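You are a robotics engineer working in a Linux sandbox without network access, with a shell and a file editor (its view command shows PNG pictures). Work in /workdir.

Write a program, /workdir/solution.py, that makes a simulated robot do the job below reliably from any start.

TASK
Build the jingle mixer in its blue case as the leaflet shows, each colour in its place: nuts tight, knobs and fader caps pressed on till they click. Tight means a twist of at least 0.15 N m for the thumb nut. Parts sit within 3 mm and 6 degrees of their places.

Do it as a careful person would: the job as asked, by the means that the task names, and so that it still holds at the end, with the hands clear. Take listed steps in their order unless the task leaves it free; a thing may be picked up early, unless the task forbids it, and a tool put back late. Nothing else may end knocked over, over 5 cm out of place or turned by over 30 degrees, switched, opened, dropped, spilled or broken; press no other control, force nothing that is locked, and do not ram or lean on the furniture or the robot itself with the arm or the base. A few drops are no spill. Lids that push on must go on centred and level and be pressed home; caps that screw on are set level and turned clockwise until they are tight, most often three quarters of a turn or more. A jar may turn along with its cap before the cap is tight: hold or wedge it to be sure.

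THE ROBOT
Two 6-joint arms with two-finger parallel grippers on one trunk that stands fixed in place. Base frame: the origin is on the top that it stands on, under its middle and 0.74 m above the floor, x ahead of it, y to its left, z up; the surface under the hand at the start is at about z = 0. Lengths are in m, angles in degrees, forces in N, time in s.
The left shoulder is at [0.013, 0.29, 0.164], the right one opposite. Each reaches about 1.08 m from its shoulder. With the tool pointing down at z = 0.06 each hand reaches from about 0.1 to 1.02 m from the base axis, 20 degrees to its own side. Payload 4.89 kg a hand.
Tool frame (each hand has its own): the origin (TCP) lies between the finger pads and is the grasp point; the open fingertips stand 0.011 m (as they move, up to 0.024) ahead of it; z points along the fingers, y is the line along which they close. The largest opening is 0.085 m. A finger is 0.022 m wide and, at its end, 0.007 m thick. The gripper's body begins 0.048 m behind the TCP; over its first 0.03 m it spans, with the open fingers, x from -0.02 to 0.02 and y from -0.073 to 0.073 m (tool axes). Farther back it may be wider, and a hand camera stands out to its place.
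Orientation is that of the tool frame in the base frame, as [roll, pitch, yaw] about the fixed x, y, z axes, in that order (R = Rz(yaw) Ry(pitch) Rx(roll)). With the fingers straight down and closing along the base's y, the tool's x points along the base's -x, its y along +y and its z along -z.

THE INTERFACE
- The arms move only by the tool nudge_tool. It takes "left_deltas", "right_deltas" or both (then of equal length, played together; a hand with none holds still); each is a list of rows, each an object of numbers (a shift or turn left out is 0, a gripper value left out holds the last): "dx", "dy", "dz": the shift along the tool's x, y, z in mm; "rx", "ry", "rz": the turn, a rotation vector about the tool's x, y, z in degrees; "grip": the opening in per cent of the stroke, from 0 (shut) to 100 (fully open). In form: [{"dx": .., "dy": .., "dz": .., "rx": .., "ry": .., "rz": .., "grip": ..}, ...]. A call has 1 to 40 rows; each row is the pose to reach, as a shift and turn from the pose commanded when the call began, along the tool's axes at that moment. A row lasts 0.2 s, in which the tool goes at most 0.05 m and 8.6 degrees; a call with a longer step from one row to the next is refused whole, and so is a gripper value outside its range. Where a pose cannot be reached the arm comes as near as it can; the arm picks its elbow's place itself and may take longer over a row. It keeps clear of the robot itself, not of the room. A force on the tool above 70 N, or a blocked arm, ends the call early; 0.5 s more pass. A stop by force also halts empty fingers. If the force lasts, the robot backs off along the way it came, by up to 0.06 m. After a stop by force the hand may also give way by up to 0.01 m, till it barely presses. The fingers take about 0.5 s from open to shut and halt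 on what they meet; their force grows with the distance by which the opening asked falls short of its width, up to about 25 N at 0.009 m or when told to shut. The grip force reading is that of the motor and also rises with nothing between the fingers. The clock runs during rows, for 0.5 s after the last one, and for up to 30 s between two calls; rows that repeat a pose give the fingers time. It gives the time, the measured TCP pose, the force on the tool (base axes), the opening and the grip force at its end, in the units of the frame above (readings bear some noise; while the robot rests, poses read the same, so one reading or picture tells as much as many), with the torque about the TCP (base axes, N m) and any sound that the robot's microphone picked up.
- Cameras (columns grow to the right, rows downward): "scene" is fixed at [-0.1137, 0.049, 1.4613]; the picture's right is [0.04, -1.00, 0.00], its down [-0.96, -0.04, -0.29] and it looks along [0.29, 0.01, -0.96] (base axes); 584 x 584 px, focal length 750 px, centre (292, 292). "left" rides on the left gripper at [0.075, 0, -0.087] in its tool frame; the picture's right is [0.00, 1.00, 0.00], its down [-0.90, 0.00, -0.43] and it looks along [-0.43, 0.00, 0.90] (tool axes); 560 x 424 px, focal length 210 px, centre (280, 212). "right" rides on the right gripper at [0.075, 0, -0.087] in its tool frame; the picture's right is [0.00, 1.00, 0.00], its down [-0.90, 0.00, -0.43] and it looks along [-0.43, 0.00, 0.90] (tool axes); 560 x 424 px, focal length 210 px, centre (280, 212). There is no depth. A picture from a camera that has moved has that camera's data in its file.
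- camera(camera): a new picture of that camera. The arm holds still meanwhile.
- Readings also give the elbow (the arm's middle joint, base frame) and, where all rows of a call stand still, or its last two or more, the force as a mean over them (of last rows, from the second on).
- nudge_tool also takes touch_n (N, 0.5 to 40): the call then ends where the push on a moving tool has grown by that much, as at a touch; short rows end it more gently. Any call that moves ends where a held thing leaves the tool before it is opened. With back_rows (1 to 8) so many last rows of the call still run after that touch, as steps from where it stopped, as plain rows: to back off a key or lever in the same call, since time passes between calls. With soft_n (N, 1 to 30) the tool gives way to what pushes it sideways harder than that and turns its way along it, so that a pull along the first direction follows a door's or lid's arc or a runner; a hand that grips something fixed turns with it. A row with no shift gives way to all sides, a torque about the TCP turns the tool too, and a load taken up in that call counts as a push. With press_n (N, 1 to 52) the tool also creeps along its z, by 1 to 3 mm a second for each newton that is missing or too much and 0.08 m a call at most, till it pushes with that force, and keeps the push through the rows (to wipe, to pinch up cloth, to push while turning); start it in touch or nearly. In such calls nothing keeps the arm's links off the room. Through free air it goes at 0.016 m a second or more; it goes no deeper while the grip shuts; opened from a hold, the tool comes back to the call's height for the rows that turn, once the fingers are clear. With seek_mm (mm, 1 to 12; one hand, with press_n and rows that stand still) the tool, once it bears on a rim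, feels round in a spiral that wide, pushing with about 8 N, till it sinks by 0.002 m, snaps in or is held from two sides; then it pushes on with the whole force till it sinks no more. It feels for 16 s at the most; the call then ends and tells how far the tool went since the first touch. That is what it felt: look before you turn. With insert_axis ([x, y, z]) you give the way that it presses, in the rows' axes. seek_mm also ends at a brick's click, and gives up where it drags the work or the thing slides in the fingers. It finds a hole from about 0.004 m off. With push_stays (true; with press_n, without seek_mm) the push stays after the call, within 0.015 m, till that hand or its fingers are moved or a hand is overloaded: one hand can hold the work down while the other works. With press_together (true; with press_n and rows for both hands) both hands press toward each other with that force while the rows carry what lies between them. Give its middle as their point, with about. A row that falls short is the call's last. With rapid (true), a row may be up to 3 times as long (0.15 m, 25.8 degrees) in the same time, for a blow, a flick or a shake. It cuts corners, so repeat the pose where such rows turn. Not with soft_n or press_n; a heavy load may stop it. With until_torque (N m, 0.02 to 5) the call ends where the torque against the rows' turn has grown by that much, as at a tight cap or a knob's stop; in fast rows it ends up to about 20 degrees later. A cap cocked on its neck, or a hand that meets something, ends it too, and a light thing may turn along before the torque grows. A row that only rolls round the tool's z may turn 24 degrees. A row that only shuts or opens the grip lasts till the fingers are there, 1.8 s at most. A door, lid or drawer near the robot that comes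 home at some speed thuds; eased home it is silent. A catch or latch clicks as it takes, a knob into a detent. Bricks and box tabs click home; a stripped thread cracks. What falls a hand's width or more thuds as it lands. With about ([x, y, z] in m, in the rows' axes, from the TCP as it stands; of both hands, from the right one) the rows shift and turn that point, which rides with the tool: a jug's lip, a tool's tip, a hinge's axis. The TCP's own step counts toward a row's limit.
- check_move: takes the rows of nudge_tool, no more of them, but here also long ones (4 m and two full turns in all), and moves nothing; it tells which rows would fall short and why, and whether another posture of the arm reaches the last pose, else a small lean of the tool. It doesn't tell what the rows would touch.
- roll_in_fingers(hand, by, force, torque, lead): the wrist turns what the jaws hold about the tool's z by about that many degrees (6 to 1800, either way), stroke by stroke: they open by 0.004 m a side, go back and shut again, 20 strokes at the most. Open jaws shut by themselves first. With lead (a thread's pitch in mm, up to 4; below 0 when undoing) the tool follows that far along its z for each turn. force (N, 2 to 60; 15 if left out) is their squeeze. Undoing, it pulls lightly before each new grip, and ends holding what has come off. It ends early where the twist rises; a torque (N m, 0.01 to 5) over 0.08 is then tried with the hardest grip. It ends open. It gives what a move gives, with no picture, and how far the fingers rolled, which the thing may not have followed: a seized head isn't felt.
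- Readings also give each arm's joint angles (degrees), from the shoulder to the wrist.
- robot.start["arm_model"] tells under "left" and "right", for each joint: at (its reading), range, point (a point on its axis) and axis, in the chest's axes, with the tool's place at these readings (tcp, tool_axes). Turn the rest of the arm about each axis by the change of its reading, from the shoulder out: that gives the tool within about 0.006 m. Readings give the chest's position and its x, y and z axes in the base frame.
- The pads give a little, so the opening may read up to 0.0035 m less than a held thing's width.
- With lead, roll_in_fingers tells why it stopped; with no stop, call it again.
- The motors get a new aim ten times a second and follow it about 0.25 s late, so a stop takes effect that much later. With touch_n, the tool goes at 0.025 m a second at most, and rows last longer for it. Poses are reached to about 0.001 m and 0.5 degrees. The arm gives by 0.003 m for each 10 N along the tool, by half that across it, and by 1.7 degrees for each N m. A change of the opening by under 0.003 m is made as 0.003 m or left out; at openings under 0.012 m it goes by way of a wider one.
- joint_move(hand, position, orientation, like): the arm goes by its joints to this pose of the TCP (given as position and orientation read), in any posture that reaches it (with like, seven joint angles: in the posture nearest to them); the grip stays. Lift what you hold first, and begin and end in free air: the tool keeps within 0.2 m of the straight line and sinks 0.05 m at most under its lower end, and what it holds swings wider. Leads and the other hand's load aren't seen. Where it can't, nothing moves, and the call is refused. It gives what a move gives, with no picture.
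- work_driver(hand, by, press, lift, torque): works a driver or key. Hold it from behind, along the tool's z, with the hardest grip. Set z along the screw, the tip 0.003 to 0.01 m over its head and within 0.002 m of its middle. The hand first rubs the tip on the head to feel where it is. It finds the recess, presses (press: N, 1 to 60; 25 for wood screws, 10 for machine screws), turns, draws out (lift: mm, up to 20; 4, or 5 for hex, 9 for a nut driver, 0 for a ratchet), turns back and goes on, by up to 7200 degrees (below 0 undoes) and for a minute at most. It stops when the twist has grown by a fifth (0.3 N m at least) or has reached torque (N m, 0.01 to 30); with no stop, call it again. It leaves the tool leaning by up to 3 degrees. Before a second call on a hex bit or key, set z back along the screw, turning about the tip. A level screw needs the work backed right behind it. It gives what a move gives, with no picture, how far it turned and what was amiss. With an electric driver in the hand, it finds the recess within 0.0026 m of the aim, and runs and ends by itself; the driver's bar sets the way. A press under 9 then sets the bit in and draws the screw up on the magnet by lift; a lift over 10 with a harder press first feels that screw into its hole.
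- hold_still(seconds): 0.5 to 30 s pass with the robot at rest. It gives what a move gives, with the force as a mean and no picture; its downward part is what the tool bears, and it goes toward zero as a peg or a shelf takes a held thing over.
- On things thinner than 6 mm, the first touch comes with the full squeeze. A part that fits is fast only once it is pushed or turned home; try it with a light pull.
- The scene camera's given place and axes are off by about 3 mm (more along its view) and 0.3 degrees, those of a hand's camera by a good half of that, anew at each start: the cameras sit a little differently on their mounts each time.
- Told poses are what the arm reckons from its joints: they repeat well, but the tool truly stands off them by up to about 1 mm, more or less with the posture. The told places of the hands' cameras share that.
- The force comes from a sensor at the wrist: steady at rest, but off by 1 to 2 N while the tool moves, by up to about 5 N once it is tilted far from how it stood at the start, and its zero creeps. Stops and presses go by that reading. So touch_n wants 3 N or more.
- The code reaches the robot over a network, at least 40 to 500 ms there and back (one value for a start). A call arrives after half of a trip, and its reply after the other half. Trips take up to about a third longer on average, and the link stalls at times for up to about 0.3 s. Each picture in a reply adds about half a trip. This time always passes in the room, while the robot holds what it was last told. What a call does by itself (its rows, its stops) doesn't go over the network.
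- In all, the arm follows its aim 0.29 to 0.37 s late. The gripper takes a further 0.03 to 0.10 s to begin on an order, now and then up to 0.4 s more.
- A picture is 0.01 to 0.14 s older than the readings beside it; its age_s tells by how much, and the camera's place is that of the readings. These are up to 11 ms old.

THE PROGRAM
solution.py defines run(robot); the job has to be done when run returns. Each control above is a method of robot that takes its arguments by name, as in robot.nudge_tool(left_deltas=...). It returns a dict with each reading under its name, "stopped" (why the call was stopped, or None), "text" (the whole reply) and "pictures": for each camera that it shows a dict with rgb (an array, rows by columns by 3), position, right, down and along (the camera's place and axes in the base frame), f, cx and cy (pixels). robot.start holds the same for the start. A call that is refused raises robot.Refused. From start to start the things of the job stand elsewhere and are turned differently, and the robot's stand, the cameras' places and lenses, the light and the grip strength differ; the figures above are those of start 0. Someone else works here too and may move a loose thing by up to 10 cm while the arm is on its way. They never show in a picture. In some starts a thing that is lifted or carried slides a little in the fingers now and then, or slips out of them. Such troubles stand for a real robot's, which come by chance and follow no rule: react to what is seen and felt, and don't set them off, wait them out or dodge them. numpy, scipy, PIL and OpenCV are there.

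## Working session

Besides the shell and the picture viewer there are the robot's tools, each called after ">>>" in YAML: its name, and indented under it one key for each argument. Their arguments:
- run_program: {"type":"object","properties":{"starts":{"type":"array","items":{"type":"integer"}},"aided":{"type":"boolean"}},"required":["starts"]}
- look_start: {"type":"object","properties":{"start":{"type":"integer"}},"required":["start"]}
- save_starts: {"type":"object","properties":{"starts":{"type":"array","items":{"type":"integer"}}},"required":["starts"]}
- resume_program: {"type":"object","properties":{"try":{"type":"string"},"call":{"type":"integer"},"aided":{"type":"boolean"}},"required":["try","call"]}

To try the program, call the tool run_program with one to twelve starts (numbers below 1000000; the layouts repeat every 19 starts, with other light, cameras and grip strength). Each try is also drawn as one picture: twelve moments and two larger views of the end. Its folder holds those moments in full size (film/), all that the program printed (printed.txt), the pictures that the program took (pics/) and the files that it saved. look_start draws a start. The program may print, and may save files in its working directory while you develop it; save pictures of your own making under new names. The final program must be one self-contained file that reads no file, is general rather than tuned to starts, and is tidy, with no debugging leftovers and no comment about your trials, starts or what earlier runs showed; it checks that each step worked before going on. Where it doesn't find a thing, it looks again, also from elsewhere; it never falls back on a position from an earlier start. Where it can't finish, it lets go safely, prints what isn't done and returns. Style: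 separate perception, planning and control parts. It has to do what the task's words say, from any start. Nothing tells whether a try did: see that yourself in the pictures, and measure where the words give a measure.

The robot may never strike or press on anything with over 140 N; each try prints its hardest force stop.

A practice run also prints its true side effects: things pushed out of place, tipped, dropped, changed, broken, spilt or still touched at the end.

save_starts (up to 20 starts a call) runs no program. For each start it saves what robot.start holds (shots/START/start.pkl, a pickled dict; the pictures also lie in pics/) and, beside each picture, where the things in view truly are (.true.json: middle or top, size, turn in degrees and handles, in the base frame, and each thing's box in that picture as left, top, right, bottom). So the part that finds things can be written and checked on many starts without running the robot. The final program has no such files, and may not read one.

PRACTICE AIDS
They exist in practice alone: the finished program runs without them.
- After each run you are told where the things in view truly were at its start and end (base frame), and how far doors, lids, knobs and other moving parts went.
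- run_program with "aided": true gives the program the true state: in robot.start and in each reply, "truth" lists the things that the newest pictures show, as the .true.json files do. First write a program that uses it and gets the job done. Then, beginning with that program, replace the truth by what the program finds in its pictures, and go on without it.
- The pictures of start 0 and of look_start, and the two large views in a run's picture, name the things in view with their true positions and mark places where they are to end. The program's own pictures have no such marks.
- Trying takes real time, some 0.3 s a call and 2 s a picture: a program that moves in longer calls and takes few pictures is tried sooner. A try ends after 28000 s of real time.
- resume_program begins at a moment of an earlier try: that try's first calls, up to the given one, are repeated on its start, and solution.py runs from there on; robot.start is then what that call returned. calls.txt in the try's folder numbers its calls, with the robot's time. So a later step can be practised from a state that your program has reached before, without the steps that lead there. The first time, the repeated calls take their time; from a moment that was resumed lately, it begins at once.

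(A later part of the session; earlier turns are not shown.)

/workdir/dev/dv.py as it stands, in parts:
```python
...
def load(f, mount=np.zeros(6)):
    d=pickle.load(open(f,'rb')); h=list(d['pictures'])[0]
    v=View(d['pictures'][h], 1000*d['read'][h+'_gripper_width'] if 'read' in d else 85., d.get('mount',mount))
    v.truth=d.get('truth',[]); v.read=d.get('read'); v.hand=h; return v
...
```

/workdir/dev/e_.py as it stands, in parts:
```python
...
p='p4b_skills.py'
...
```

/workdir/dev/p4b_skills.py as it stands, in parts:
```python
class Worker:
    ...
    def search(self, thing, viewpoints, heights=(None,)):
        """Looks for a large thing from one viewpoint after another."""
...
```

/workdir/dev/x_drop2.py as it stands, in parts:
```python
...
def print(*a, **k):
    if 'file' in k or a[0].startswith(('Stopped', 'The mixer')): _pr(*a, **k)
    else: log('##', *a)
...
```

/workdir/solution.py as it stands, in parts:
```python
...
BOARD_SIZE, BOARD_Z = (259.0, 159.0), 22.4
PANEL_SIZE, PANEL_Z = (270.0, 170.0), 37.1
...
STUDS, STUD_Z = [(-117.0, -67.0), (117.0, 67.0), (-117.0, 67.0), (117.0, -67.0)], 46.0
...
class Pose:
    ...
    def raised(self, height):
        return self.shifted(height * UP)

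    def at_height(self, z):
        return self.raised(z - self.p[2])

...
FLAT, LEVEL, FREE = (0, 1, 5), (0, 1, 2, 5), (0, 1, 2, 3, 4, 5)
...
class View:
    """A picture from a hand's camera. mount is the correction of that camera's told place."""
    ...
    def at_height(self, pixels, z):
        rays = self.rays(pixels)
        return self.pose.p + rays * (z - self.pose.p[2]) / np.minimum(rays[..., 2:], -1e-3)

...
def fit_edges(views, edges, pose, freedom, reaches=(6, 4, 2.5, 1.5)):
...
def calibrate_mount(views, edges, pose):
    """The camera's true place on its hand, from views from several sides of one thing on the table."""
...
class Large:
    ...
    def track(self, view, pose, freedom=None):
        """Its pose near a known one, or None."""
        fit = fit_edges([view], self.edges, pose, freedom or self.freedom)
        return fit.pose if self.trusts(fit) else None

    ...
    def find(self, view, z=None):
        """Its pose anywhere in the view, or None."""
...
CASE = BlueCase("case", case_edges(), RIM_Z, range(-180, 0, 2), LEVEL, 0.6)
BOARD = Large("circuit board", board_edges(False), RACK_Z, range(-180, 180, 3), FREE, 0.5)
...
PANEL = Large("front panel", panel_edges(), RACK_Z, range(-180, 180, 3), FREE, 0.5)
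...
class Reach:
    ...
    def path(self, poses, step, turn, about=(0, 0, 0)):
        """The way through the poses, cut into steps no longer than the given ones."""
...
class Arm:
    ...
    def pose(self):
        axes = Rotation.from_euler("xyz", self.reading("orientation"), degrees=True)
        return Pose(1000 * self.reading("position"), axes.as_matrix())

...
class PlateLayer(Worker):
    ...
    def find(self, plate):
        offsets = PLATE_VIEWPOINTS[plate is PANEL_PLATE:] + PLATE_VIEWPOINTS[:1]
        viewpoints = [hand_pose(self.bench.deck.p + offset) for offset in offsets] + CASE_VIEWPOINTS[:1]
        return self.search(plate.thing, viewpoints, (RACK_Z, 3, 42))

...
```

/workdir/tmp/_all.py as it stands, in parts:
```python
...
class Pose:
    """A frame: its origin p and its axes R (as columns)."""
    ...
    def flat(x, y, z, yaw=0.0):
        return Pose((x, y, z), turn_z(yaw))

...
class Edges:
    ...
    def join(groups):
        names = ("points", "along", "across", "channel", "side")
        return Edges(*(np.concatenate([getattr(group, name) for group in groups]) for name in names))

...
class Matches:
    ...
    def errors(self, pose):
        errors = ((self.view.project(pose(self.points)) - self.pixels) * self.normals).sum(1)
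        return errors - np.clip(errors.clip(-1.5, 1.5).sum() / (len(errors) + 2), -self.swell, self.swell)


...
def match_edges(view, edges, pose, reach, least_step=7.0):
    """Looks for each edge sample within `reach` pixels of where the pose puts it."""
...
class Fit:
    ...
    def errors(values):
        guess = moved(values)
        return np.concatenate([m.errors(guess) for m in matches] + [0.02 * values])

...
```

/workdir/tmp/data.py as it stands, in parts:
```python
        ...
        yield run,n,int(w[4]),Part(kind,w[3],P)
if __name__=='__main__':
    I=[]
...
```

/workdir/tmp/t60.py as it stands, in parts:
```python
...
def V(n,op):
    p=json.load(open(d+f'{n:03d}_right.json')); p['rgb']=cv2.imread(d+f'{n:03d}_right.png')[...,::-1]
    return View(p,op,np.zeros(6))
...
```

```bash
cd /workdir && python - <<'EOF'
import cv2,numpy as np
I=[]
for n in '174_right 180_left 193_left 198_left 200_left 203_left 207_left 211_left 237_left'.split():
    im=cv2.imread(f'runs/047_start179/pics/{n}.png'); cv2.putText(im,n,(3,20),0,0.6,(255,0,255),2); I.append(im)
cv2.imwrite('tmp/b.png',np.vstack([np.hstack(I[i:i+3]) for i in range(0,9,3)]))
EOF
cat runs/047_start179/pics/203_left.json; ls runs/047_start179/pics | grep -v -E "png|[tn]e?\.json" | head; sed -n 165,215p runs/047_start179/calls.txt | tr '\n' ';'
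```

```text
{"position": [0.3783, -0.009, 0.1613], "right": [-0.0016, -0.9997, -0.0247], "down": [-0.9045, -0.009, 0.4262], "along": [-0.4263, 0.023, -0.9042], "f": 209.8, "cx": 280.0, "cy": 212.0, "age_s": 0.122}165 266.0 s nudge_tool;166 266.1 s camera;167 267.7 s nudge_tool;168 267.8 s camera;169 268.9 s nudge_tool;170 270.9 s nudge_tool;171 271.0 s camera;172 276.3 s nudge_tool;173 277.4 s nudge_tool;174 277.5 s camera;175 294.9 s nudge_tool;176 295.8 s nudge_tool;177 295.9 s camera;178 298.4 s nudge_tool;179 299.5 s nudge_tool;180 299.6 s camera;181 301.2 s nudge_tool;182 301.3 s camera;183 302.5 s nudge_tool;184 304.7 s nudge_tool;185 306.2 s nudge_tool;186 306.3 s camera;187 323.9 s nudge_tool;188 325.1 s nudge_tool;189 325.2 s camera;190 342.6 s nudge_tool;191 343.7 s nudge_tool;192 343.7 s camera;193 345.5 s nudge_tool;194 354.3 s nudge_tool;195 360.2 s nudge_tool;196 361.6 s nudge_tool;197 362.9 s nudge_tool;198 364.8 s nudge_tool;199 368.1 s nudge_tool;200 368.2 s camera;201 368.6 s camera;202 371.7 s nudge_tool;203 371.8 s camera;204 373.5 s check_move;205 375.8 s nudge_tool;206 375.9 s camera;207 377.5 s nudge_tool;208 379.2 s nudge_tool;209 381.5 s nudge_tool;210 383.1 s nudge_tool;211 385.8 s nudge_tool;212 385.9 s camera;213 392.5 s nudge_tool;214 392.6 s camera;215 396.5 s nudge_tool;
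```

View /workdir/tmp/b.png

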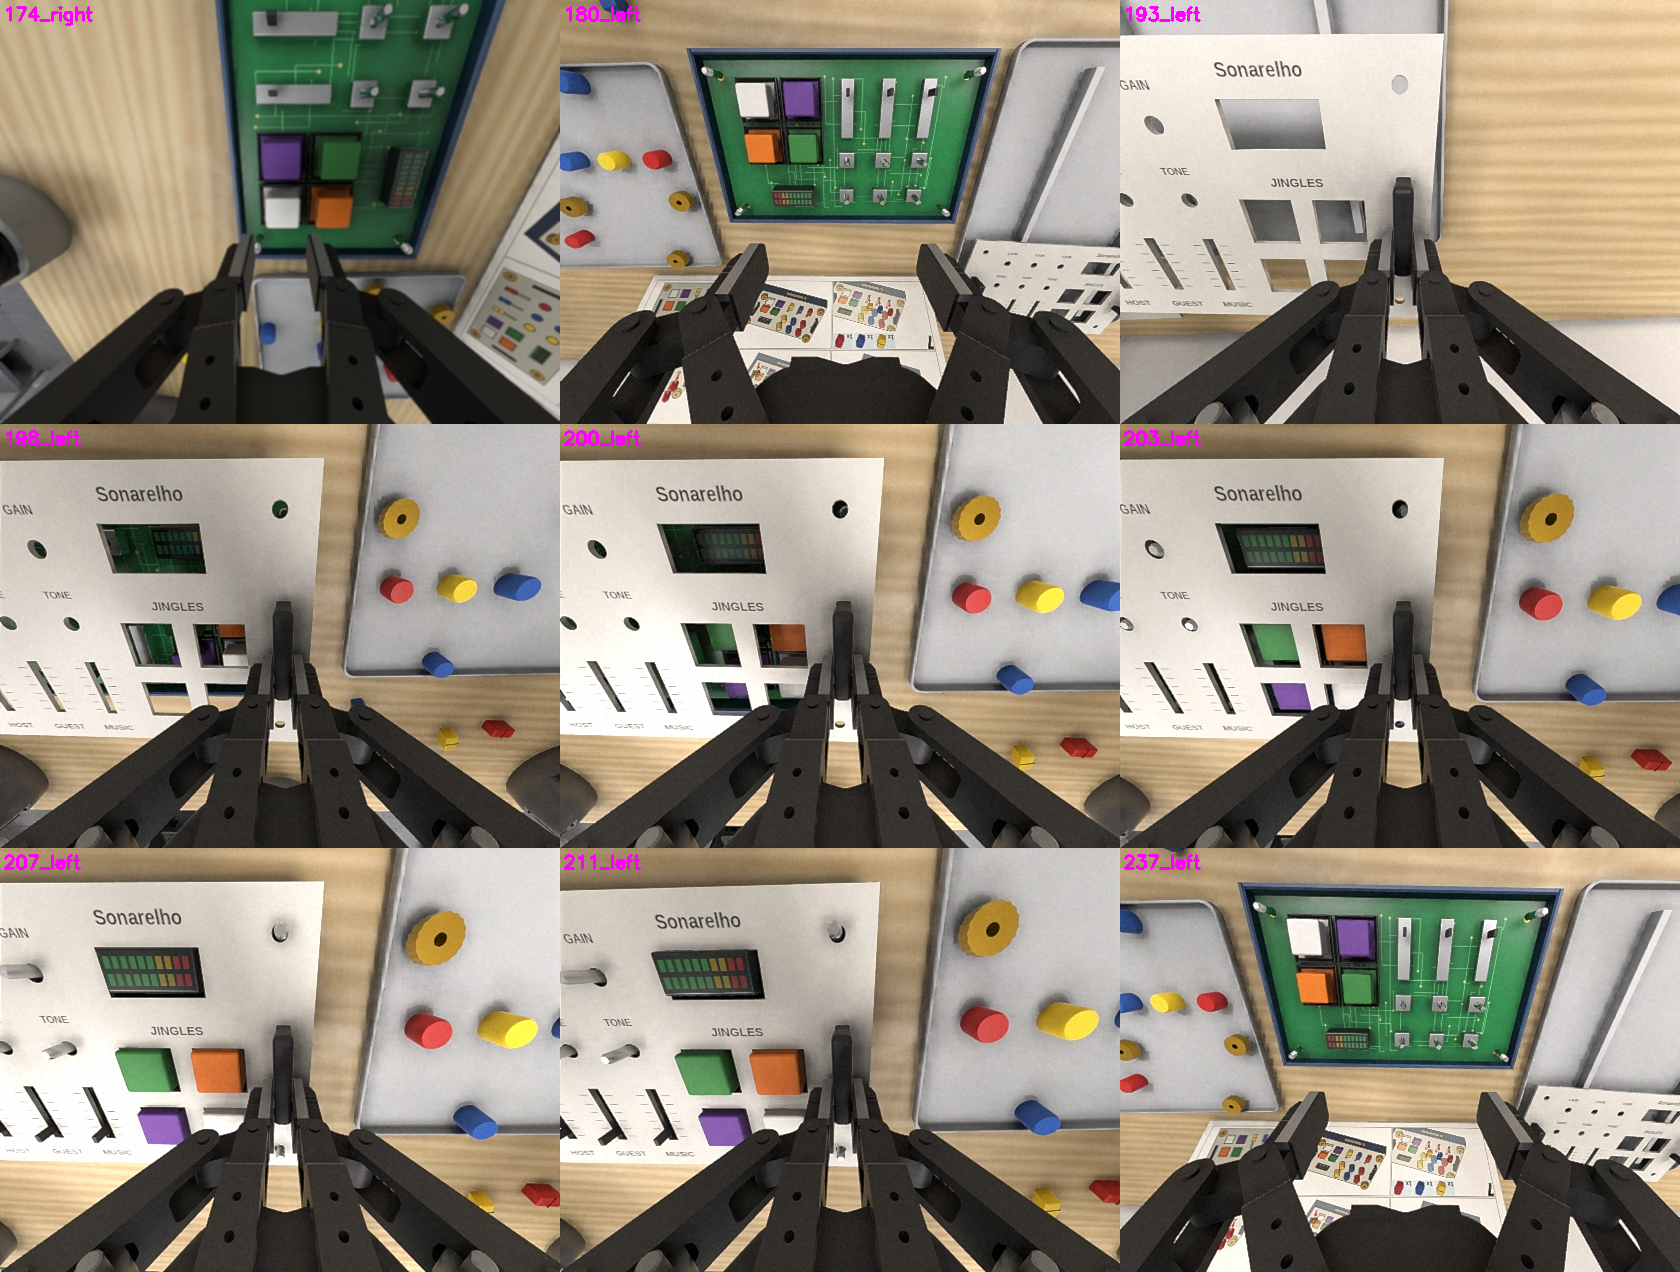

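```bash
cd /workdir && cat dev/p2a_views.py
```

```text
# ======================================================================================
# Perception: pictures and edge fitting
# ======================================================================================

# The lower edge of the gripper in its own camera's picture (one half, as columns from the side
# and rows from the bottom), at three openings.
GRIPPER_OUTLINES = {
    0.0: [(72, 0), (190, 130), (215, 144), (245, 146), (255, 152), (262, 183), (269, 193),
          (280, 193), (280, 165), (280, 115), (280, 72), (280, 72)],
    42.0: [(23, 0), (135, 130), (160, 141), (190, 143), (205, 150), (222, 182), (231, 191),
           (244, 191), (247, 165), (238, 115), (230, 72), (280, 72)],
    85.0: [(-12, 0), (70, 108), (95, 117), (125, 122), (150, 135), (172, 168), (188, 181),
           (204, 181), (208, 155), (186, 95), (190, 72), (280, 72)],
}
LUMA = np.array([0.3, 0.59, 0.11])
FLAT, LEVEL, FREE = (0, 1, 5), (0, 1, 2, 5), (0, 1, 2, 3, 4, 5)


def gripper_mask(shape, opening):
    """The pixels that the gripper covers, with a margin."""
    openings = sorted(GRIPPER_OUTLINES)
    outlines = np.array([GRIPPER_OUTLINES[o] for o in openings], float)
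    outline = np.apply_along_axis(lambda values: np.interp(opening, openings, values), 0, outlines)
    mask = np.zeros(shape, np.uint8)
    cv2.fillPoly(mask, [np.vstack([outline, [(280, 0)]]).round().astype(np.int32)], 1)
    mask = cv2.dilate(mask | mask[:, ::-1], cv2.getStructuringElement(cv2.MORPH_ELLIPSE, (9, 9)))
    return mask[::-1] > 0


class View:
    """A picture from a hand's camera. mount is the correction of that camera's told place."""

    def __init__(self, picture, opening, mount):
        self.rgb = np.asarray(picture["rgb"], np.float32)
        axes = np.array([picture["right"], picture["down"], picture["along"]], float).T
        self.told = Pose(1000 * np.array(picture["position"]), Rotation.from_matrix(axes).as_matrix())
        self.focal = picture["f"]
        self.middle = np.array([picture["cx"], picture["cy"]]) - 0.5
        self.free = ~gripper_mask(self.rgb.shape[:2], opening)
        self.free[:3] = self.free[-3:] = self.free[:, :3] = self.free[:, -3:] = False
        self.pose = self.told
        self.remount(mount)

    def remount(self, mount):
        self.pose = self.told @ Pose(mount[:3], rotation(mount[3:]))

    def within(self, frame):
        """The same view, told in the axes of the given frame."""
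        view = copy.copy(self)
        view.pose = frame.inverse() @ self.pose
        return view

    def project(self, points):
        local = (np.asarray(points, float) - self.pose.p) @ self.pose.R
        return self.middle + self.focal * local[..., :2] / np.maximum(local[..., 2:], 1.0)

    def rays(self, pixels):
        flat = (np.asarray(pixels, float) - self.middle) / self.focal
        return np.concatenate([flat, np.ones_like(flat[..., :1])], -1) @ self.pose.R.T

    def at_height(self, pixels, z):
        rays = self.rays(pixels)
        return self.pose.p + rays * (z - self.pose.p[2]) / np.minimum(rays[..., 2:], -1e-3)

    def sight_gap(self, seen, point):
        """How far the line of sight to what is seen passes by the point."""
        return norm(np.cross(unit(seen - self.pose.p), point - self.pose.p))

    def shows(self, pixels):
        rows, columns = self.free.shape
        index = np.round(pixels).astype(int)
        return self.free[index[..., 1].clip(0, rows - 1), index[..., 0].clip(0, columns - 1)]

    def colours(self, pixels):
        pixels = np.asarray(pixels, float)
        where = [pixels[..., 1], pixels[..., 0]]
        return np.stack([map_coordinates(self.rgb[..., k], where, order=1, mode="nearest")
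                         for k in range(3)], -1)

    def resample(self, points):
        """The picture at a grid of points in space, and which of them it shows."""
        pixels = self.project(points).astype(np.float32)
        return cv2.remap(self.rgb, pixels, None, cv2.INTER_LINEAR), self.shows(pixels)


def plane_grid(pose, half_x, half_y, pitch):
    """Points in the xy plane of a frame: x grows with the column and y with the row."""
    x, y = np.meshgrid(np.arange(-half_x, half_x, pitch), np.arange(-half_y, half_y, pitch))
    return pose(np.stack([x, y, 0 * x], -1))


class Edges:
    """Samples of a thing's edges. Along `across`, the mix of colour channels `channel` falls.

    `side` is 1 for an edge that is clean only when seen over the surface behind it, -1 for one that
    is clean only from the front, and 0 for any. Blur makes a small bright or dark shape look larger or
    smaller all round; `swell` is how many pixels of that are put up with."""
    swell = 0.0

    def __init__(self, points, along, across, channel, side=0):
        self.points, self.along, self.across = (np.array(a, float) for a in (points, along, across))
        self.channel = np.broadcast_to(np.array(channel, float), self.points.shape)
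        self.side = np.broadcast_to(side, len(self.points))

    def seen_from(self, eye):
        return self.side * ((self.points - eye) * self.across).sum(1) >= 0

    def profiles(self, colours, samples):
        return (colours * self.channel[samples, None]).sum(2)

    def tolerance(self, view, pose):
        """How many pixels an edge may be off. Rounded corners show more from near by."""
        return max(0.7, (0.5 + 0.5 * view.focal / view.pose.distance(pose)) * bool(self.swell))

    @staticmethod
    def join(groups):
        names = ("points", "along", "across", "channel", "side")
        return Edges(*(np.concatenate([getattr(group, name) for group in groups]) for name in names))

    @staticmethod
    def rectangle(centre, size, z, channel, side=0, pitch=4.0):
        points, across = [], []
        for axis, sign in itertools.product((0, 1), (-1, 1)):
            reach = size[1 - axis] / 2 - 2
            for offset in np.linspace(-reach, reach, max(2, round(size[1 - axis] / pitch))):
                point = np.array([*centre, z], float)
                point[axis] += sign * size[axis] / 2
                point[1 - axis] += offset
                points.append(point)
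                across.append(sign * np.eye(3)[axis])
        return Edges(points, np.cross(UP, across), across, channel, side)

    @staticmethod
    def circle(centre, radius, z, channel, side=0, count=12):
        angles = np.arange(count) * 2 * np.pi / count
        across = np.stack([np.cos(angles), np.sin(angles), 0 * angles], 1)
        return Edges(np.array([*centre, z]) + radius * across, np.cross(UP, across), across, channel, side)


@dataclass
class Matches:
    """Edge samples that were found in one view: where, and across which direction."""
    view: View
    points: np.ndarray
    pixels: np.ndarray
    normals: np.ndarray
    expected: int
    swell: float

    def errors(self, pose):
        errors = ((self.view.project(pose(self.points)) - self.pixels) * self.normals).sum(1)
        return errors - np.clip(errors.clip(-1.5, 1.5).sum() / (len(errors) + 2), -self.swell, self.swell)


def steepest(steps, offsets):
    """For each row of steps: the offset of its peak, the peak, and whether it is a true peak."""
    k = steps.argmax(1).clip(1, steps.shape[1] - 2)
    before, peak, after = (steps[np.arange(len(k)), k + i] for i in (-1, 0, 1))
    fraction = 0.5 * (before - after) / np.minimum(before - 2 * peak + after, -1e-9)
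    where = offsets[k] + (offsets[1] - offsets[0]) * fraction.clip(-1, 1)
    return where, peak, (peak >= before) & (peak >= after)


def match_edges(view, edges, pose, reach, least_step=7.0):
    """Looks for each edge sample within `reach` pixels of where the pose puts it."""
    points, along, across = pose(edges.points), edges.along @ pose.R.T, edges.across @ pose.R.T
    pixels = view.project(points)
    tangents = unit(view.project(points + 0.1 * along) - pixels)
    normals = tangents[:, ::-1] * (1, -1)
    normals *= np.sign(((view.project(points + 0.1 * across) - pixels) * normals).sum(1))[:, None]
    usable = view.shows(pixels) & edges.seen_from(pose.inverse()(view.pose.p))
    pixels, normals = pixels[usable], normals[usable]
    offsets = np.arange(-reach - 1.5, reach + 1.6, 0.5)
    profile = edges.profiles(view.colours(pixels[:, None] + offsets[:, None] * normals[:, None]), usable)
    where, step, is_peak = steepest(profile[:, :-4] - profile[:, 4:], offsets[2:-2])
    pixels = pixels + where[:, None] * normals
    found = is_peak & (step > least_step) & view.shows(pixels)
    return Matches(view, edges.points[usable][found], pixels[found], normals[found], usable.sum(), edges.swell)


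@dataclass
class Fit:
    """A fitted pose, the share of the edges in view that bear it out, and their number."""
    pose: Pose
    share: float
    count: int


def solve_pose(matches, pose, freedom, scale):
    def moved(values):
        step = np.zeros(6)
        step[list(freedom)] = values
        return pose.nudged(step)

    def errors(values):
        guess = moved(values)
        return np.concatenate([m.errors(guess) for m in matches] + [0.02 * values])

    return moved(least_squares(errors, np.zeros(len(freedom)), loss="cauchy", f_scale=scale, max_nfev=12).x)


def fit_edges(views, edges, pose, freedom, reaches=(6, 4, 2.5, 1.5)):
    matches = []
    for reach in reaches:
        matches = [match_edges(view, edges, pose, reach) for view in views]
        pose = solve_pose(matches, pose, freedom, reach / 4)
    count = int(sum((abs(m.errors(pose)) < edges.tolerance(m.view, pose)).sum() for m in matches))
    return Fit(pose, count / max(sum(m.expected for m in matches), 1), count)


def search_edges(view, edges, plane, yaws, pitch=2.5, half=400.0):
    """For each yaw, the best score and pose of an edge model whose first edge lies in the plane."""
    grid = plane_grid(plane, half, half, pitch)
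    image, shown = view.resample(grid)
    channel, height = edges.channel[0], edges.points[0, 2]
    plain = cv2.GaussianBlur(image @ channel.astype(np.float32), (0, 0), 0.8)
    slope = cv2.Sobel(plain, -1, 1, 0, scale=-0.125) + 1j * cv2.Sobel(plain, -1, 0, 1, scale=-0.125)
    slope *= cv2.erode(shown.astype(np.uint8), np.ones((5, 5))) / (abs(slope) + 4)
    frequency = fft.fftfreq(len(slope)).astype(np.float32) ** 2
    spectrum = fft.fft2(slope) * np.exp(-28 * (frequency + frequency[:, None]))
    level = abs(edges.points[:, 2] - height) < 4
    signs = np.sign(edges.channel[level] @ channel)
    peaks = []
    for yaw in yaws:
        cells = np.round(edges.points[level] @ turn_z(yaw).T / pitch).astype(int)
        across = edges.across[level] @ turn_z(yaw).T
        template = np.zeros(slope.shape, np.complex64)
        np.add.at(template, (cells[:, 1], cells[:, 0]), signs * (across[:, 0] + 1j * across[:, 1]))
        score = fft.ifft2(spectrum * np.conj(fft.fft2(template))).real
        peak = np.unravel_index(score.argmax(), score.shape)
        peaks.append((score[peak], Pose(grid[peak], plane.R) @ Pose.flat(0, 0, -height, yaw)))
    return peaks


def distinct_best(peaks, wanted):
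    poses = []
    for _, pose in sorted(peaks, key=lambda peak: -peak[0]):
        if len(poses) < wanted and all(pose.distance(p) > 15 or pose.angle(p) > 10 for p in poses):
            poses.append(pose)
    return poses


def calibrate_mount(views, edges, pose):
    """The camera's true place on its hand, from views from several sides of one thing on the table."""
    spread = np.array([1.5, 1.5, 2.5, 0.2, 0.2, 0.2])
    values = np.r_[np.zeros(6), pose.p[:2], pose.yaw]

    def adopt(values):
        for view in views:
            view.remount(values[:6])
        return Pose.flat(*values[6:8], 0, values[8])

    def errors(values, matches, scale):
        guess = adopt(values)
        misses = np.concatenate([m.errors(guess) for m in matches])
        return np.r_[misses / (1 + (misses / scale) ** 2) ** 0.25, values[:6] / spread]

    for reach in (10, 7, 4, 2, 1.5):
        pose = adopt(values)
        matches = [match_edges(view, edges, pose, reach) for view in views]
        values = least_squares(errors, values, args=(matches, reach / 4)).x
    return values[:6], adopt(values)


# ======================================================================================
# Perception: the large things
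# ======================================================================================

def case_edges():
    """The origin lies on the table, under the case's middle."""
    blue = (-1, 0, 1)
    return Edges.join([Edges.rectangle((0, 0), CASE_SIZE, RIM_Z, blue, side=1),
                       Edges.rectangle((0, 0), CASE_SIZE, 0, blue, side=-1, pitch=12)])


def board_edges(in_case):
    """The origin lies in the middle of the board's upper face."""
    green, bright = np.array([0.0, 1.0, -0.3]), np.array([1.0, 0.0, 0.0])
    blocks = [(METER, (45.2, 19), 17.3), (np.mean(FRAMES, 0), (80.2, 80.2), 4.2)]
    return Edges.join(
        [Edges.rectangle((0, 0), BOARD_SIZE, 0, green if in_case else (-1, 1, 0), pitch=6)]
        + [Edges.rectangle(frame, (33.3, 33.3), z, green, side, pitch=8 if in_case else 4)
           for frame in FRAMES for z, side in ((3.3, -1), (0, 1))]
        + [Edges.rectangle(centre, size, z, -green, side)
           for centre, size, height in blocks for z, side in ((height, 1), (0, -1))]
        + [Edges.rectangle(shaft, (15.9, 15.9), 9.4, bright) for shaft in SHAFTS]
        + [Edges.rectangle((u, SLOT_V), (11.7, 51.6), 8.6, bright) for u in COLUMNS])


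def panel_edges():
    """The origin lies in the middle of the plate's upper face."""
    pale = np.array([0.0, 0.3, 0.7])
    return Edges.join(
        [Edges.rectangle((0, 0), PANEL_SIZE, 0, pale, pitch=6)]
        + [Edges.circle(stud, 3.5, 0, -pale, count=8) for stud in STUDS]
        + [Edges.circle(shaft, 4.2, 0, -pale, count=8) for shaft in SHAFTS]
        + [Edges.rectangle((u, SLOT_V), (6.4, 43.4), 0, -pale) for u in COLUMNS]
        + [Edges.rectangle(frame, (29.5, 29.5), 0, -pale) for frame in FRAMES]
        + [Edges.rectangle(METER, (48.5, 22.5), 0, -pale)]
        + [Edges.rectangle((u, 0), HANDLE_SIZE[:2], HANDLE_SIZE[2], -pale, side=1) for u in (-HANDLE_U, HANDLE_U)])


def tray_edges():
    """The tray of small parts. The origin lies on the table, under its middle."""
    return Edges.rectangle((0, 0), TRAY_SIZE, TRAY_RIM_Z, (-1, 0, 1), pitch=3)


def leaflet_edges():
    """The sheet and its plan. The origin is the middle of the lower edge, and y runs up the sheet."""
    pale = np.array([0.0, 0.0, 1.0])
    plan = Edges.join(
        [Edges.rectangle((0, 0), PANEL_SIZE, 0, -pale, pitch=10), Edges.rectangle(METER, (48.5, 22.5), 0, -pale)]
        + [Edges.circle(stud, 12.5, 0, -pale) for stud in STUDS]
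        + [Edges.circle(shaft, 10, 0, -pale) for shaft in SHAFTS]
        + [Edges.rectangle((u, 0), HANDLE_SIZE[:2], 0, -pale) for u in (-HANDLE_U, HANDLE_U)])
    plan.points = on_plan(plan.points)
    return Edges.join([Edges.rectangle((0, LEAFLET_SIZE[1] / 2), LEAFLET_SIZE, 0, pale, pitch=8), plan])


def on_plan(points):
    """Where the leaflet's FROM ABOVE plan draws these points of the panel."""
    return np.asarray(points, float) * PLAN_SCALE + PLAN_MIDDLE


@dataclass(eq=False)
class Large:
    """A large thing: its edges, the height at which to search for it and how it may lie."""
    name: str
    edges: Edges
    search_z: float
    yaws: range
    freedom: tuple
    least_share: float

    def track(self, view, pose, freedom=None):
        """Its pose near a known one, or None."""
        fit = fit_edges([view], self.edges, pose, freedom or self.freedom)
        return fit.pose if self.trusts(fit) else None

    def refine(self, view, pose):
        """Its pose where it lies flat and is partly hidden, or None. A few edges only bear the known pose out."""
        fit = fit_edges([view], self.edges, pose, FLAT, (5, 3, 2, 1.5))
        if fit.share < 0.3 or fit.count < 25 or fit.pose.distance(pose) > 5:
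            return None
        return fit.pose if fit.count > 55 else pose

    def find(self, view, z=None):
        """Its pose anywhere in the view, or None."""
        planes = self.planes(view, z or self.search_z)
        peaks = [peak for plane in planes for peak in search_edges(view, self.edges, plane, self.yaws)]
        fits = [fit_edges([view], self.edges, guess, self.freedom, (7, 5, 4, 2.5, 1.5))
                for guess in distinct_best(peaks, 4)]
        fits = [fit for fit in fits if self.trusts(fit) and self.looks_right(view, fit.pose)]
        return max(fits, key=lambda fit: fit.count).pose if fits else None

    def planes(self, view, z):
        return [Pose(view.at_height(view.middle - (0, 60), z))]

    def trusts(self, fit):
        return fit.share > self.least_share and fit.count > 90

    def looks_right(self, view, pose):
        return True


class BlueCase(Large):
    """The case has the tray's length, and is told from it by its blue rim."""

    def looks_right(self, view, pose):
        pixels = view.project(pose(self.edges.points - 4 * self.edges.across))
        red, _, blue = np.median(view.colours(pixels[view.shows(pixels)]), 0)
        return blue > 1.28 * red and abs(pose.p[2]) < 12


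class Leaning(Large):
    """A sheet that stands on the table and leans back from the robot."""

    def planes(self, view, z):
        return [Pose.flat(view.pose.p[0] + ahead, view.pose.p[1], z, yaw) @ LEAFLET_LEAN
                for ahead in range(100, 380, 14) for yaw in range(-110, -69, 10)]


CASE = BlueCase("case", case_edges(), RIM_Z, range(-180, 0, 2), LEVEL, 0.6)
BOARD = Large("circuit board", board_edges(False), RACK_Z, range(-180, 180, 3), FREE, 0.5)
LAID_BOARD = replace(BOARD, edges=board_edges(True))
PANEL = Large("front panel", panel_edges(), RACK_Z, range(-180, 180, 3), FREE, 0.5)
TRAY = Large("tray", tray_edges(), TRAY_RIM_Z, range(-180, 0, 2), LEVEL, 0.55)
LEAFLET = Leaning("leaflet", leaflet_edges(), 5.0, range(1), LEVEL, 0.55)
```

```bash
cd /workdir && cat > tmp/r179.py <<'EOF'
import sys, json; sys.path.insert(0,'/workdir')
from solution import *
np.set_printoptions(suppress=True, precision=2, linewidth=200)
D='/workdir/runs/047_start179/pics/'
def V(n, op=85, m=np.zeros(6)):
    j=json.load(open(D+n+'.json')); j['rgb']=cv2.imread(D+n+'.png')[...,::-1]; return View(j,op,m)
ps=lambda p: p and f'{p.p} yaw {p.yaw:.2f} tilt {p.tilt:.2f}'
case=CASE.find(V('043_left')); print(ps(case))
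vs=[V(f'{n:03d}_left') for n in (45,47,50,52,55)]
m,case=calibrate_mount(vs,CASE.edges,case); print('mount',m,ps(case))
for v in vs:
    f=fit_edges([v],CASE.edges,case,FREE); print('  ',ps(f.pose),round(f.share,2),f.count)
c0=CASE.find(V('009_right'))
mr,cr=calibrate_mount([V(f'{n:03d}_right') for n in (11,14,16,18,21)],CASE.edges,c0); print('right',mr,ps(cr))
for n in (180,237,291,343):
    v=V(f'{n}_left',85,m); c=CASE.find(v); print(n,ps(c), ps(BOARD.track(v,c.at_height(BOARD_Z))))
case=CASE.find(V('180_left',85,m)).at_height(0)
for n,z in ((198,80),(200,60),(203,50),(207,40),(211,38),(214,80),(216,60),(220,45),(224,40),(228,38),(261,45),(264,38),(267,38),(275,45),(279,38),(282,38)):
    v=V(f'{n}_left',10,m)
    fs=[fit_edges([v],PANEL.edges,case.raised(z+dz),FREE,(12,8,5,3,2,1.5)) for dz in (-6,0,6)]
    f=max(fs,key=lambda f:f.count)
    print(n,v.told.p,ps(f.pose),round(f.share,2),f.count,f.pose([(*s,0) for s in STUDS])[:,2]-PANEL_Z)
EOF
python tmp/r179.py
```

```text
[319.95 113.97   3.25] yaw -90.24 tilt 0.00
mount [ 0.6  -0.02  3.31 -0.02 -0.55 -0.13] [320.67 111.44   0.  ] yaw -90.26 tilt 0.00
   [320.73 111.7    0.06] yaw -90.28 tilt 0.17 1.0 220
   [320.82 111.35  -0.01] yaw -90.33 tilt 0.67 0.99 188
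   [320.27 111.59  -0.34] yaw -90.26 tilt 0.24 1.0 180
   [322.05 110.82   0.78] yaw -90.33 tilt 0.26 1.0 149
   [320.75 111.31  -0.04] yaw -90.23 tilt 0.30 0.99 177
right [-0.18 -1.01  3.81 -0.04 -0.13 -0.01] [319.89 110.35   0.  ] yaw -89.86 tilt 0.00
180 [321.09 111.41  -0.21] yaw -90.34 tilt 0.00 [321.64 112.08  22.61] yaw -90.04 tilt 0.30
237 [320.   108.03  -0.23] yaw -90.64 tilt 0.00 [320.64 107.59  22.59] yaw -90.72 tilt 0.33
291 [318.8  107.5   -0.07] yaw -91.03 tilt 0.00 [319.39 108.25  22.81] yaw -90.89 tilt 0.25
343 [316.6  106.72  -0.24] yaw -91.44 tilt 0.00 [316.16 107.26  22.74] yaw -91.13 tilt 0.30
198 [377.8  -7.  193.2] [320.2  111.48  79.73] yaw -90.21 tilt 0.70 0.95 272 [41.29 43.96 41.12 44.14]
200 [377.9  -7.8 173. ] [321.   111.89  60.45] yaw -90.23 tilt 0.26 0.96 275 [22.92 23.78 23.51 23.18]
203 [378.3  -9.  161.3] [321.81 111.52  50.41] yaw -90.29 tilt 0.88 0.95 270 [14.48 12.14 15.37 11.24]
207 [375.8 -10.6 151.3] [320.73 109.86  39.92] yaw -90.29 tilt 1.46 0.82 232 [ 2.98  2.67  5.85 -0.21]
211 [373.9 -17.7 150. ] [320.19 105.45  38.5 ] yaw -91.07 tilt 0.87 0.79 229 [ 2.65  0.15  3.43 -0.63]
214 [378.  -10.3 193.3] [324.02 110.76  78.72] yaw -91.35 tilt 0.91 0.95 279 [39.55 43.7  40.13 43.11]
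216 [378.3 -11.  173.1] [323.39 111.22  60.33] yaw -91.05 tilt 0.18 0.98 288 [22.82 23.64 23.13 23.34]
220 [378.1 -10.3 164.4] [322.24 111.77  55.8 ] yaw -90.64 tilt 1.90 0.99 276 [22.18 15.22 22.87 14.53]
224 [379.2 -10.1 161.2] [322.33 114.59  55.93] yaw -90.31 tilt 3.16 0.98 274 [24.88 12.78 25.62 12.05]
228 [379.7  -8.9 161.7] [320.54 113.75  45.35] yaw -87.90 tilt 9.33 0.23 76 [ -1.18  17.68 -13.53  30.02]
261 [376.1 -12.8 166. ] [321.14 108.01  55.4 ] yaw -90.65 tilt 1.19 0.96 268 [19.91 16.7  21.1  15.51]
264 [376.1 -14.  150. ] [320.41 106.15  38.68] yaw -90.32 tilt 0.78 0.78 221 [ 2.69  0.48  3.41 -0.24]
267 [373.9 -15.3 150.1] [319.36 104.97  38.58] yaw -90.58 tilt 0.82 0.79 222 [ 2.77  0.19  3.37 -0.41]
275 [375.4 -16.6 162.3] [320.48 108.02  54.53] yaw -90.67 tilt 2.57 0.97 278 [22.39 12.46 22.92 11.93]
279 [375.2 -17.1 149.9] [319.68 105.79  38.83] yaw -90.58 tilt 0.85 0.76 224 [ 3.22  0.25  3.63 -0.16]
282 [374.  -18.3 149.8] [319.85 105.25  38.75] yaw -91.12 tilt 0.80 0.78 231 [ 3.04  0.25  3.44 -0.14]
```

```bash
cd /workdir && python - <<'EOF'
import glob,re
rows=[]
for f in sorted(glob.glob('runs/0[34]*/log.txt')):
    L=[l for l in open(f) if 'measure_hold' in l]
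    out=[]
    for l in L:
        m=re.search(r"'\[\s*([-\d.]+)\s+([-\d.]+)\s+([-\d.]+)\s*\] yaw ([-\d.]+) tilt ([\d.]+)",l)
        if m and float(m[3])<57: out.append(f'{m[3]}/{m[5]}')
    rows.append(f.split('/')[1][:3]+':'+' '.join(out))
print(' | '.join(rows[-60:]))
EOF
cp solution.py tmp/clean047.py
cat > solution.py <<'EOF'
def run(robot):
    def show(tag):
        r = robot.camera(camera="left")
        print(tag, [(t['name'], t['centre'], t['tilt'], t['foot_top_z']) for t in r['truth'] if 'panel' in t['name']])
    show("held")
    robot.nudge_tool(left_deltas=[{"grip": 28}] * 3)
    robot.nudge_tool(left_deltas=[{"dz": -20 * k} for k in range(1, 5)])
    show("let go")
EOF
```

```text
032:47.6/0.21 39.6/0.07 22.6/0.11 37./0.05 | 032:22.5/0.08 40.2/0.12 37.4/0.15 | 035:22.7/0.12 37.1/0.20 | 035:22.6/0.12 37.3/0.15 | 035:22.7/0.13 39.3/0.81 36.9/0.01 | 035:22.4/0.08 40./0.29 37./0.06 | 036: | 036: | 037: | 037: | 038:22.5/0.10 36.7/0.03 | 038:22.7/0.16 37.7/0.26 | 038:23./0.26 41.1/0.27 37.5/0.20 | 038:22.7/0.15 36.7/0.23 | 038:22.8/0.21 44.1/2.79 37.7/0.20 | 038:22.4/0.16 36.8/0.06 | 038:38.7/1.49 22.6/0.25 37.5/0.19 | 038:22.8/0.04 37.3/0.20 | 038:39.8/0.17 22.7/0.21 40.3/0.08 37.4/0.14 | 038:22.8/0.08 37.9/0.22 | 038:22.5/0.11 40.1/0.05 37.2/0.14 | 038:22.7/0.06 48.2/0.20 37./0.12 | 039: | 039: | 039: | 039: | 040:22.6/0.08 48.4/0.16 37.1/0.08 | 040:22.5/0.15 37.3/0.13 | 040:39.9/0.14 23.1/0.14 37.7/0.18 | 040:22.6/0.03 37./0.10 | 040:22.8/0.22 37.5/0.08 | 040:22.7/0.15 48.6/0.24 37./0.07 | 041:22.7/0.22 37.3/0.07 | 041:22.8/0.20 40.4/0.16 37.1/0.15 | 041:22.5/0.06 38.9/0.64 37.1/0.01 | 041:22.8/0.11 40.1/0.06 37.1/0.11 | 041:22.8/0.14 39.2/0.65 37.6/0.04 | 041:22.7/0.09 40./0.15 36.9/0.16 | 041:22.8/0.15 44.8/2.67 37.1/0.06 | 041:22.8/0.22 47.6/0.49 37.2/0.11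 | 041:22.3/0.09 39.6/0.27 37./0.07 | 041:22.5/0.24 48.8/0.19 38.9/0.90 36.9/0.11 | 041:22.5/0.11 47.8/0.28 37.5/0.05 | 041:22.5/0.08 39.9/0.18 37.6/0.18 | 044:22.7/0.09 48.7/0.13 37.1/0.04 | 044:47.5/0.26 22.8/0.27 37.7/0.25 | 044:22.9/0.14 49.2/0.14 37.4/0.13 | 044:40./0.39 22.8/0.38 49.1/0.24 37.6/0.09 | 045:22.6/0.09 37.3/0.25 | 045:22.7/0.09 37.3/0.05 | 045:22.8/0.06 39./0.36 37.1/0.15 | 045:22.4/0.13 37./0.05 | 045:22.7/0.14 37./0.09 | 045:22.6/0.10 37./0.01 | 046:22.8/0.10 41.6/0.57 37.1/0.04 | 046:22.6/0.07 36.9/0.08 | 046:22.6/0.09 37.3/0.04 | 046:22.5/0.13 40./0.04 36.7/0.04 | 046:23./0.15 38.4/0.39 37.4/0.18 | 046:22.6/0.25 47.9/0.35 36.6/0.22
```

>>> resume_program:
  try: "047_start179"
  call: 177
  aided: true

```text
start 179: the program ran to its end; ended at 300 s after 4 calls; force stops 0; side effects: none; picture: runs/048_start179/film.png
truly, at the start (base frame, m): circuit board middle [0.315, 0.425, 0.032], turned -90.0 degrees; front panel middle [0.531, 0.419, 0.029], turned 86.0 degrees; green jingle pad middle [0.515, -0.236, 0.011], turned -70.0 degrees; orange jingle pad middle [0.349, -0.257, 0.015], turned -105.0 degrees; purple jingle pad middle [0.456, -0.296, 0.015], turned -89.0 degrees; white jingle pad middle [0.468, -0.185, 0.015], turned 3.0 degrees; thumb nut middle [0.386, -0.091, 0.011], turned -34.0 degrees; thumb nut middle [0.476, -0.126, 0.011], turned 109.0 degrees; thumb nut middle [0.394, -0.233, 0.011], turned -89.0 degrees; thumb nut middle [0.396, -0.297, 0.011], turned -89.0 degrees; red knob middle [0.334, -0.103, 0.014], turned -89.0 degrees; red knob middle [0.443, -0.25, 0.014], turned -4.0 degrees; blue knob middle [0.336, -0.203, 0.014], turned -89.0 degrees; blue knob middle [0.258, -0.162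, 0.014], turned -84.0 degrees; yellow knob middle [0.335, -0.153, 0.014], turned -89.0 degrees; yellow knob middle [0.339, -0.302, 0.014], turned -89.0 degrees
truly, at the end (base frame, m): circuit board middle [0.32, 0.107, 0.036], turned -90.0 degrees; front panel middle [0.319, 0.106, 0.047], turned -91.0 degrees; green jingle pad middle [0.315, 0.067, 0.034], turned 180.0 degrees; orange jingle pad middle [0.315, 0.025, 0.034], turned 90.0 degrees; purple jingle pad middle [0.274, 0.067, 0.034], turned 90.0 degrees; white jingle pad middle [0.273, 0.025, 0.034], turned -91.0 degrees; thumb nut middle [0.386, -0.091, 0.011], turned -34.0 degrees; thumb nut middle [0.476, -0.126, 0.011], turned 109.0 degrees; thumb nut middle [0.394, -0.233, 0.011], turned -89.0 degrees; thumb nut middle [0.396, -0.297, 0.011], turned -89.0 degrees; red knob middle [0.334, -0.103, 0.014], turned -89.0 degrees; red knob middle [0.443, -0.25, 0.014], turned -4.0 degrees; blue knob middle [0.336, -0.202, 0.014], turned -89.0 degrees; blue knob middle [0.258, -0.162, 0.014], turned -84.0 degrees; yellow knob middle [0.335, -0.153, 0.014], turned -89.0 degrees; yellow knob middle [0.339, -0.302, 0.014], turned -89.0 degrees
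held [('front panel', [0.319, 0.106, 0.047], 0, [0.034, 0.059])]
let go [('front panel', [0.319, 0.106, 0.047], 0, [0.034, 0.059])]
```

```bash
cd /workdir && cp tmp/clean047.py solution.py && cat > tmp/cal.py <<'EOF'
import sys, json, glob; sys.path.insert(0,'/workdir')
from solution import *
np.set_printoptions(suppress=True, precision=2, linewidth=200)
def V(f, op=85, m=np.zeros(6)):
    j=json.load(open(f[:-4]+'.json')); j['rgb']=cv2.imread(f)[...,::-1]; v=View(j,op,m); v.age=j['age_s']; return v
ps=lambda p: p and f'{p.p} yaw {p.yaw:.2f} tilt {p.tilt:.2f}'
if __name__=='__main__':
  for d in sorted(glob.glob('/workdir/runs/047_*')):
    fs=sorted(glob.glob(d+'/pics/*left.png'))[1:]
    case=CASE.find(V(fs[0])); vs=[V(f) for f in fs[1:6]]
    m,case=calibrate_mount(vs,CASE.edges,case)
    rms=[np.sqrt(np.mean(match_edges(v,CASE.edges,case,2).errors(case)**2)) for v in vs]
    print(d[-3:],m,ps(case),np.array(rms),vs[0].focal,np.array([v.age for v in vs]))
    if d.endswith('179'):
        for k in range(5):
            m2,c2=calibrate_mount(vs[:k]+vs[k+1:],CASE.edges,case)
            f=fit_edges([V(d+'/pics/211_left.png',10,m2)],PANEL.edges,Pose.flat(320,105.5,38,-91),FREE,(12,8,5,3,2,1.5))
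            print('    without',k,m2,ps(c2),'panel',ps(f.pose))
        for m2 in (np.zeros(6), m*(1,1,1,1,0,1)):
            f=fit_edges([V(d+'/pics/211_left.png',10,m2)],PANEL.edges,Pose.flat(320,105.5,38,-91),FREE,(12,8,5,3,2,1.5))
            print('    ',m2,'panel',ps(f.pose), np.degrees(f.pose.R[:2,2]))
EOF
python tmp/cal.py
```

```text
169 [-2.6   0.1   5.21  0.04  0.21 -0.16] [319.95  59.39   0.  ] yaw -89.96 tilt 0.00 [0.35 0.17 0.3  0.47 0.4 ] 209.8 [0.1  0.11 0.11 0.13 0.12]
170 [ 0.05 -0.05  0.21 -0.05  0.17 -0.13] [269.19  60.62   0.  ] yaw -89.81 tilt 0.00 [0.21 0.16 0.17 0.33 0.2 ] 209.8 [0.03 0.05 0.04 0.04 0.04]
171 [-0.32  0.11 -1.84 -0.16  0.02 -0.43] [270.14 109.47   0.  ] yaw -89.78 tilt 0.00 [0.27 0.35 0.4  0.32 0.27] 209.8 [0.06 0.04 0.05 0.05 0.03]
172 [-0.31 -0.15 -1.06  0.05  0.08  0.05] [320.94 110.52   0.  ] yaw -89.94 tilt 0.00 [0.18 0.19 0.17 0.36 0.29] 209.8 [0.03 0.04 0.03 0.04 0.03]
173 [-2.23  0.77 -2.85  0.17  0.15 -0.24] [320.67 109.4    0.  ] yaw -89.99 tilt 0.00 [0.17 0.16 0.19 0.24 0.27] 209.8 [0.05 0.04 0.04 0.04 0.03]
174 [ 1.2  -1.4  -3.18  0.05 -0.22 -0.07] [320.73  60.53   0.  ] yaw -89.79 tilt 0.00 [0.31 0.29 0.17 0.45 0.3 ] 209.8 [0.05 0.03 0.02 0.04 0.02]
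175 [ 0.05 -0.14 -2.69 -0.04 -0.13 -0.17] [270.26  61.25   0.  ] yaw -89.98 tilt 0.00 [0.18 0.24 0.21 0.36 0.2 ] 209.8 [0.04 0.02 0.04 0.05 0.04]
176 [-1.1   0.37 -0.42 -0.1  -0.05 -0.26] [269.3  109.99   0.  ] yaw -89.76 tilt 0.00 [0.24 0.22 0.21 0.29 0.25] 209.8 [0.03 0.04 0.04 0.06 0.04]
177 [-0.32  0.03  1.71 -0.05  0.13 -0.29] [219.65  59.03   0.  ] yaw -89.86 tilt 0.00 [0.33 0.22 0.28 0.43 0.35] 209.8 [0.02 0.02 0.02 0.02 0.02]
178 [ 0.58 -0.52  3.12 -0.06  0.14 -0.05] [220.79 109.76   0.  ] yaw -89.97 tilt 0.00 [0.26 0.2  0.2  0.3  0.44] 209.8 [0.1  0.12 0.13 0.12 0.11]
179 [ 0.6  -0.02  3.31 -0.02 -0.55 -0.13] [320.67 111.44   0.  ] yaw -90.26 tilt 0.00 [0.22 0.39 0.44 1.1  0.31] 209.8 [0.12 0.12 0.12 0.13 0.13]
    without 0 [ 0.39 -0.19  3.3  -0.06 -0.5  -0.11] [320.66 111.39   0.  ] yaw -90.25 tilt 0.00 panel [320.24 105.55  38.38] yaw -91.06 tilt 0.80
    without 1 [-0.11  0.07  3.15  0.01 -0.44 -0.1 ] [320.47 111.53   0.  ] yaw -90.23 tilt 0.00 panel [320.21 105.92  38.45] yaw -91.05 tilt 0.78
    without 2 [ 0.11 -0.35  3.4  -0.04 -0.41 -0.31] [320.77 111.44   0.  ] yaw -90.05 tilt 0.00 panel [319.95 105.64  38.21] yaw -90.84 tilt 0.82
    without 3 [ 0.35  0.14  3.16 -0.02 -0.51 -0.03] [320.68 111.47   0.  ] yaw -90.34 tilt 0.00 panel [320.26 105.61  38.55] yaw -91.14 tilt 0.79
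    without 4 [ 1.51  0.17  3.46  0.1  -0.67 -0.07] [320.23 111.65   0.  ] yaw -90.37 tilt 0.00 panel [320.37 104.79  38.49] yaw -91.17 tilt 0.99
     [0. 0. 0. 0. 0. 0.] panel [321.33 104.75  40.34] yaw -90.95 tilt 0.42 [-0.35 -0.24]
     [ 0.6  -0.02  3.31 -0.02 -0.   -0.13] panel [319.68 104.28  37.43] yaw -90.84 tilt 0.45 [-0.34 -0.29]
180 [-0.45 -1.39  1.    0.01  0.13  0.06] [268.86  59.28   0.  ] yaw -89.78 tilt 0.00 [0.35 0.3  0.34 0.47 0.37] 209.8 [0.03 0.04 0.05 0.04 0.03]
```

```bash
cd /workdir && cat > solution.py <<'EOF'
def run(robot):
    for k in range(2):
        r = robot.camera(camera="left"); p = r["pictures"]["left"]
        print(p["position"], p["right"], p["along"], p["age_s"])
        print(robot.hold_still(seconds=1)["left_position"])
EOF
cat runs/047_start179/pics/052_left.json
```

```text
{"position": [0.1891, 0.073, 0.1769], "right": [0.0006, 1.0, -0.0001], "down": [0.7006, -0.0003, 0.7136], "along": [0.7136, -0.0005, -0.7006], "f": 209.8, "cx": 280.0, "cy": 212.0, "age_s": 0.134}
```

>>> resume_program:
  try: "047_start179"
  call: 42
  aided: true

```text
start 179: the program ran to its end; ended at 69 s after 4 calls; force stops 0; side effects: none; picture: runs/049_start179/film.png
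truly, at the start (base frame, m): circuit board middle [0.315, 0.425, 0.032], turned -90.0 degrees; front panel middle [0.531, 0.419, 0.029], turned 86.0 degrees; green jingle pad middle [0.515, -0.236, 0.011], turned -70.0 degrees; orange jingle pad middle [0.349, -0.257, 0.015], turned -105.0 degrees; purple jingle pad middle [0.456, -0.296, 0.015], turned -89.0 degrees; white jingle pad middle [0.468, -0.185, 0.015], turned 3.0 degrees; thumb nut middle [0.386, -0.091, 0.011], turned -34.0 degrees; thumb nut middle [0.476, -0.126, 0.011], turned 109.0 degrees; thumb nut middle [0.394, -0.233, 0.011], turned -89.0 degrees; thumb nut middle [0.396, -0.297, 0.011], turned -89.0 degrees; red knob middle [0.334, -0.103, 0.014], turned -89.0 degrees; red knob middle [0.443, -0.25, 0.014], turned -4.0 degrees; blue knob middle [0.336, -0.203, 0.014], turned -89.0 degrees; blue knob middle [0.258, -0.162, 0.014], turned -84.0 degrees; yellow knob middle [0.335, -0.153, 0.014], turned -89.0 degrees; yellow knob middle [0.339, -0.302, 0.014], turned -89.0 degrees
truly, at the end (base frame, m): circuit board middle [0.315, 0.425, 0.032], turned -90.0 degrees; front panel middle [0.531, 0.419, 0.029], turned 86.0 degrees; green jingle pad middle [0.515, -0.236, 0.011], turned -70.0 degrees; orange jingle pad middle [0.349, -0.257, 0.015], turned -105.0 degrees; purple jingle pad middle [0.456, -0.296, 0.015], turned -89.0 degrees; white jingle pad middle [0.468, -0.185, 0.015], turned 3.0 degrees; thumb nut middle [0.386, -0.091, 0.011], turned -34.0 degrees; thumb nut middle [0.476, -0.126, 0.011], turned 109.0 degrees; thumb nut middle [0.394, -0.233, 0.011], turned -89.0 degrees; thumb nut middle [0.396, -0.297, 0.011], turned -89.0 degrees; red knob middle [0.334, -0.103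, 0.014], turned -89.0 degrees; red knob middle [0.443, -0.25, 0.014], turned -4.0 degrees; blue knob middle [0.336, -0.203, 0.014], turned -89.0 degrees; blue knob middle [0.258, -0.162, 0.014], turned -84.0 degrees; yellow knob middle [0.335, -0.153, 0.014], turned -89.0 degrees; yellow knob middle [0.339, -0.302, 0.014], turned -89.0 degrees
[0.1891 0.0732 0.1769] [ 5.e-04  1.e+00 -1.e-04] [ 7.133e-01 -4.000e-04 -7.008e-01] 0.13
[0.2894, 0.0736, 0.1202]
[0.1891 0.0732 0.1769] [6.e-04 1.e+00 0.e+00] [ 7.129e-01 -5.000e-04 -7.012e-01] 0.123
[0.2894, 0.0736, 0.1202]
```

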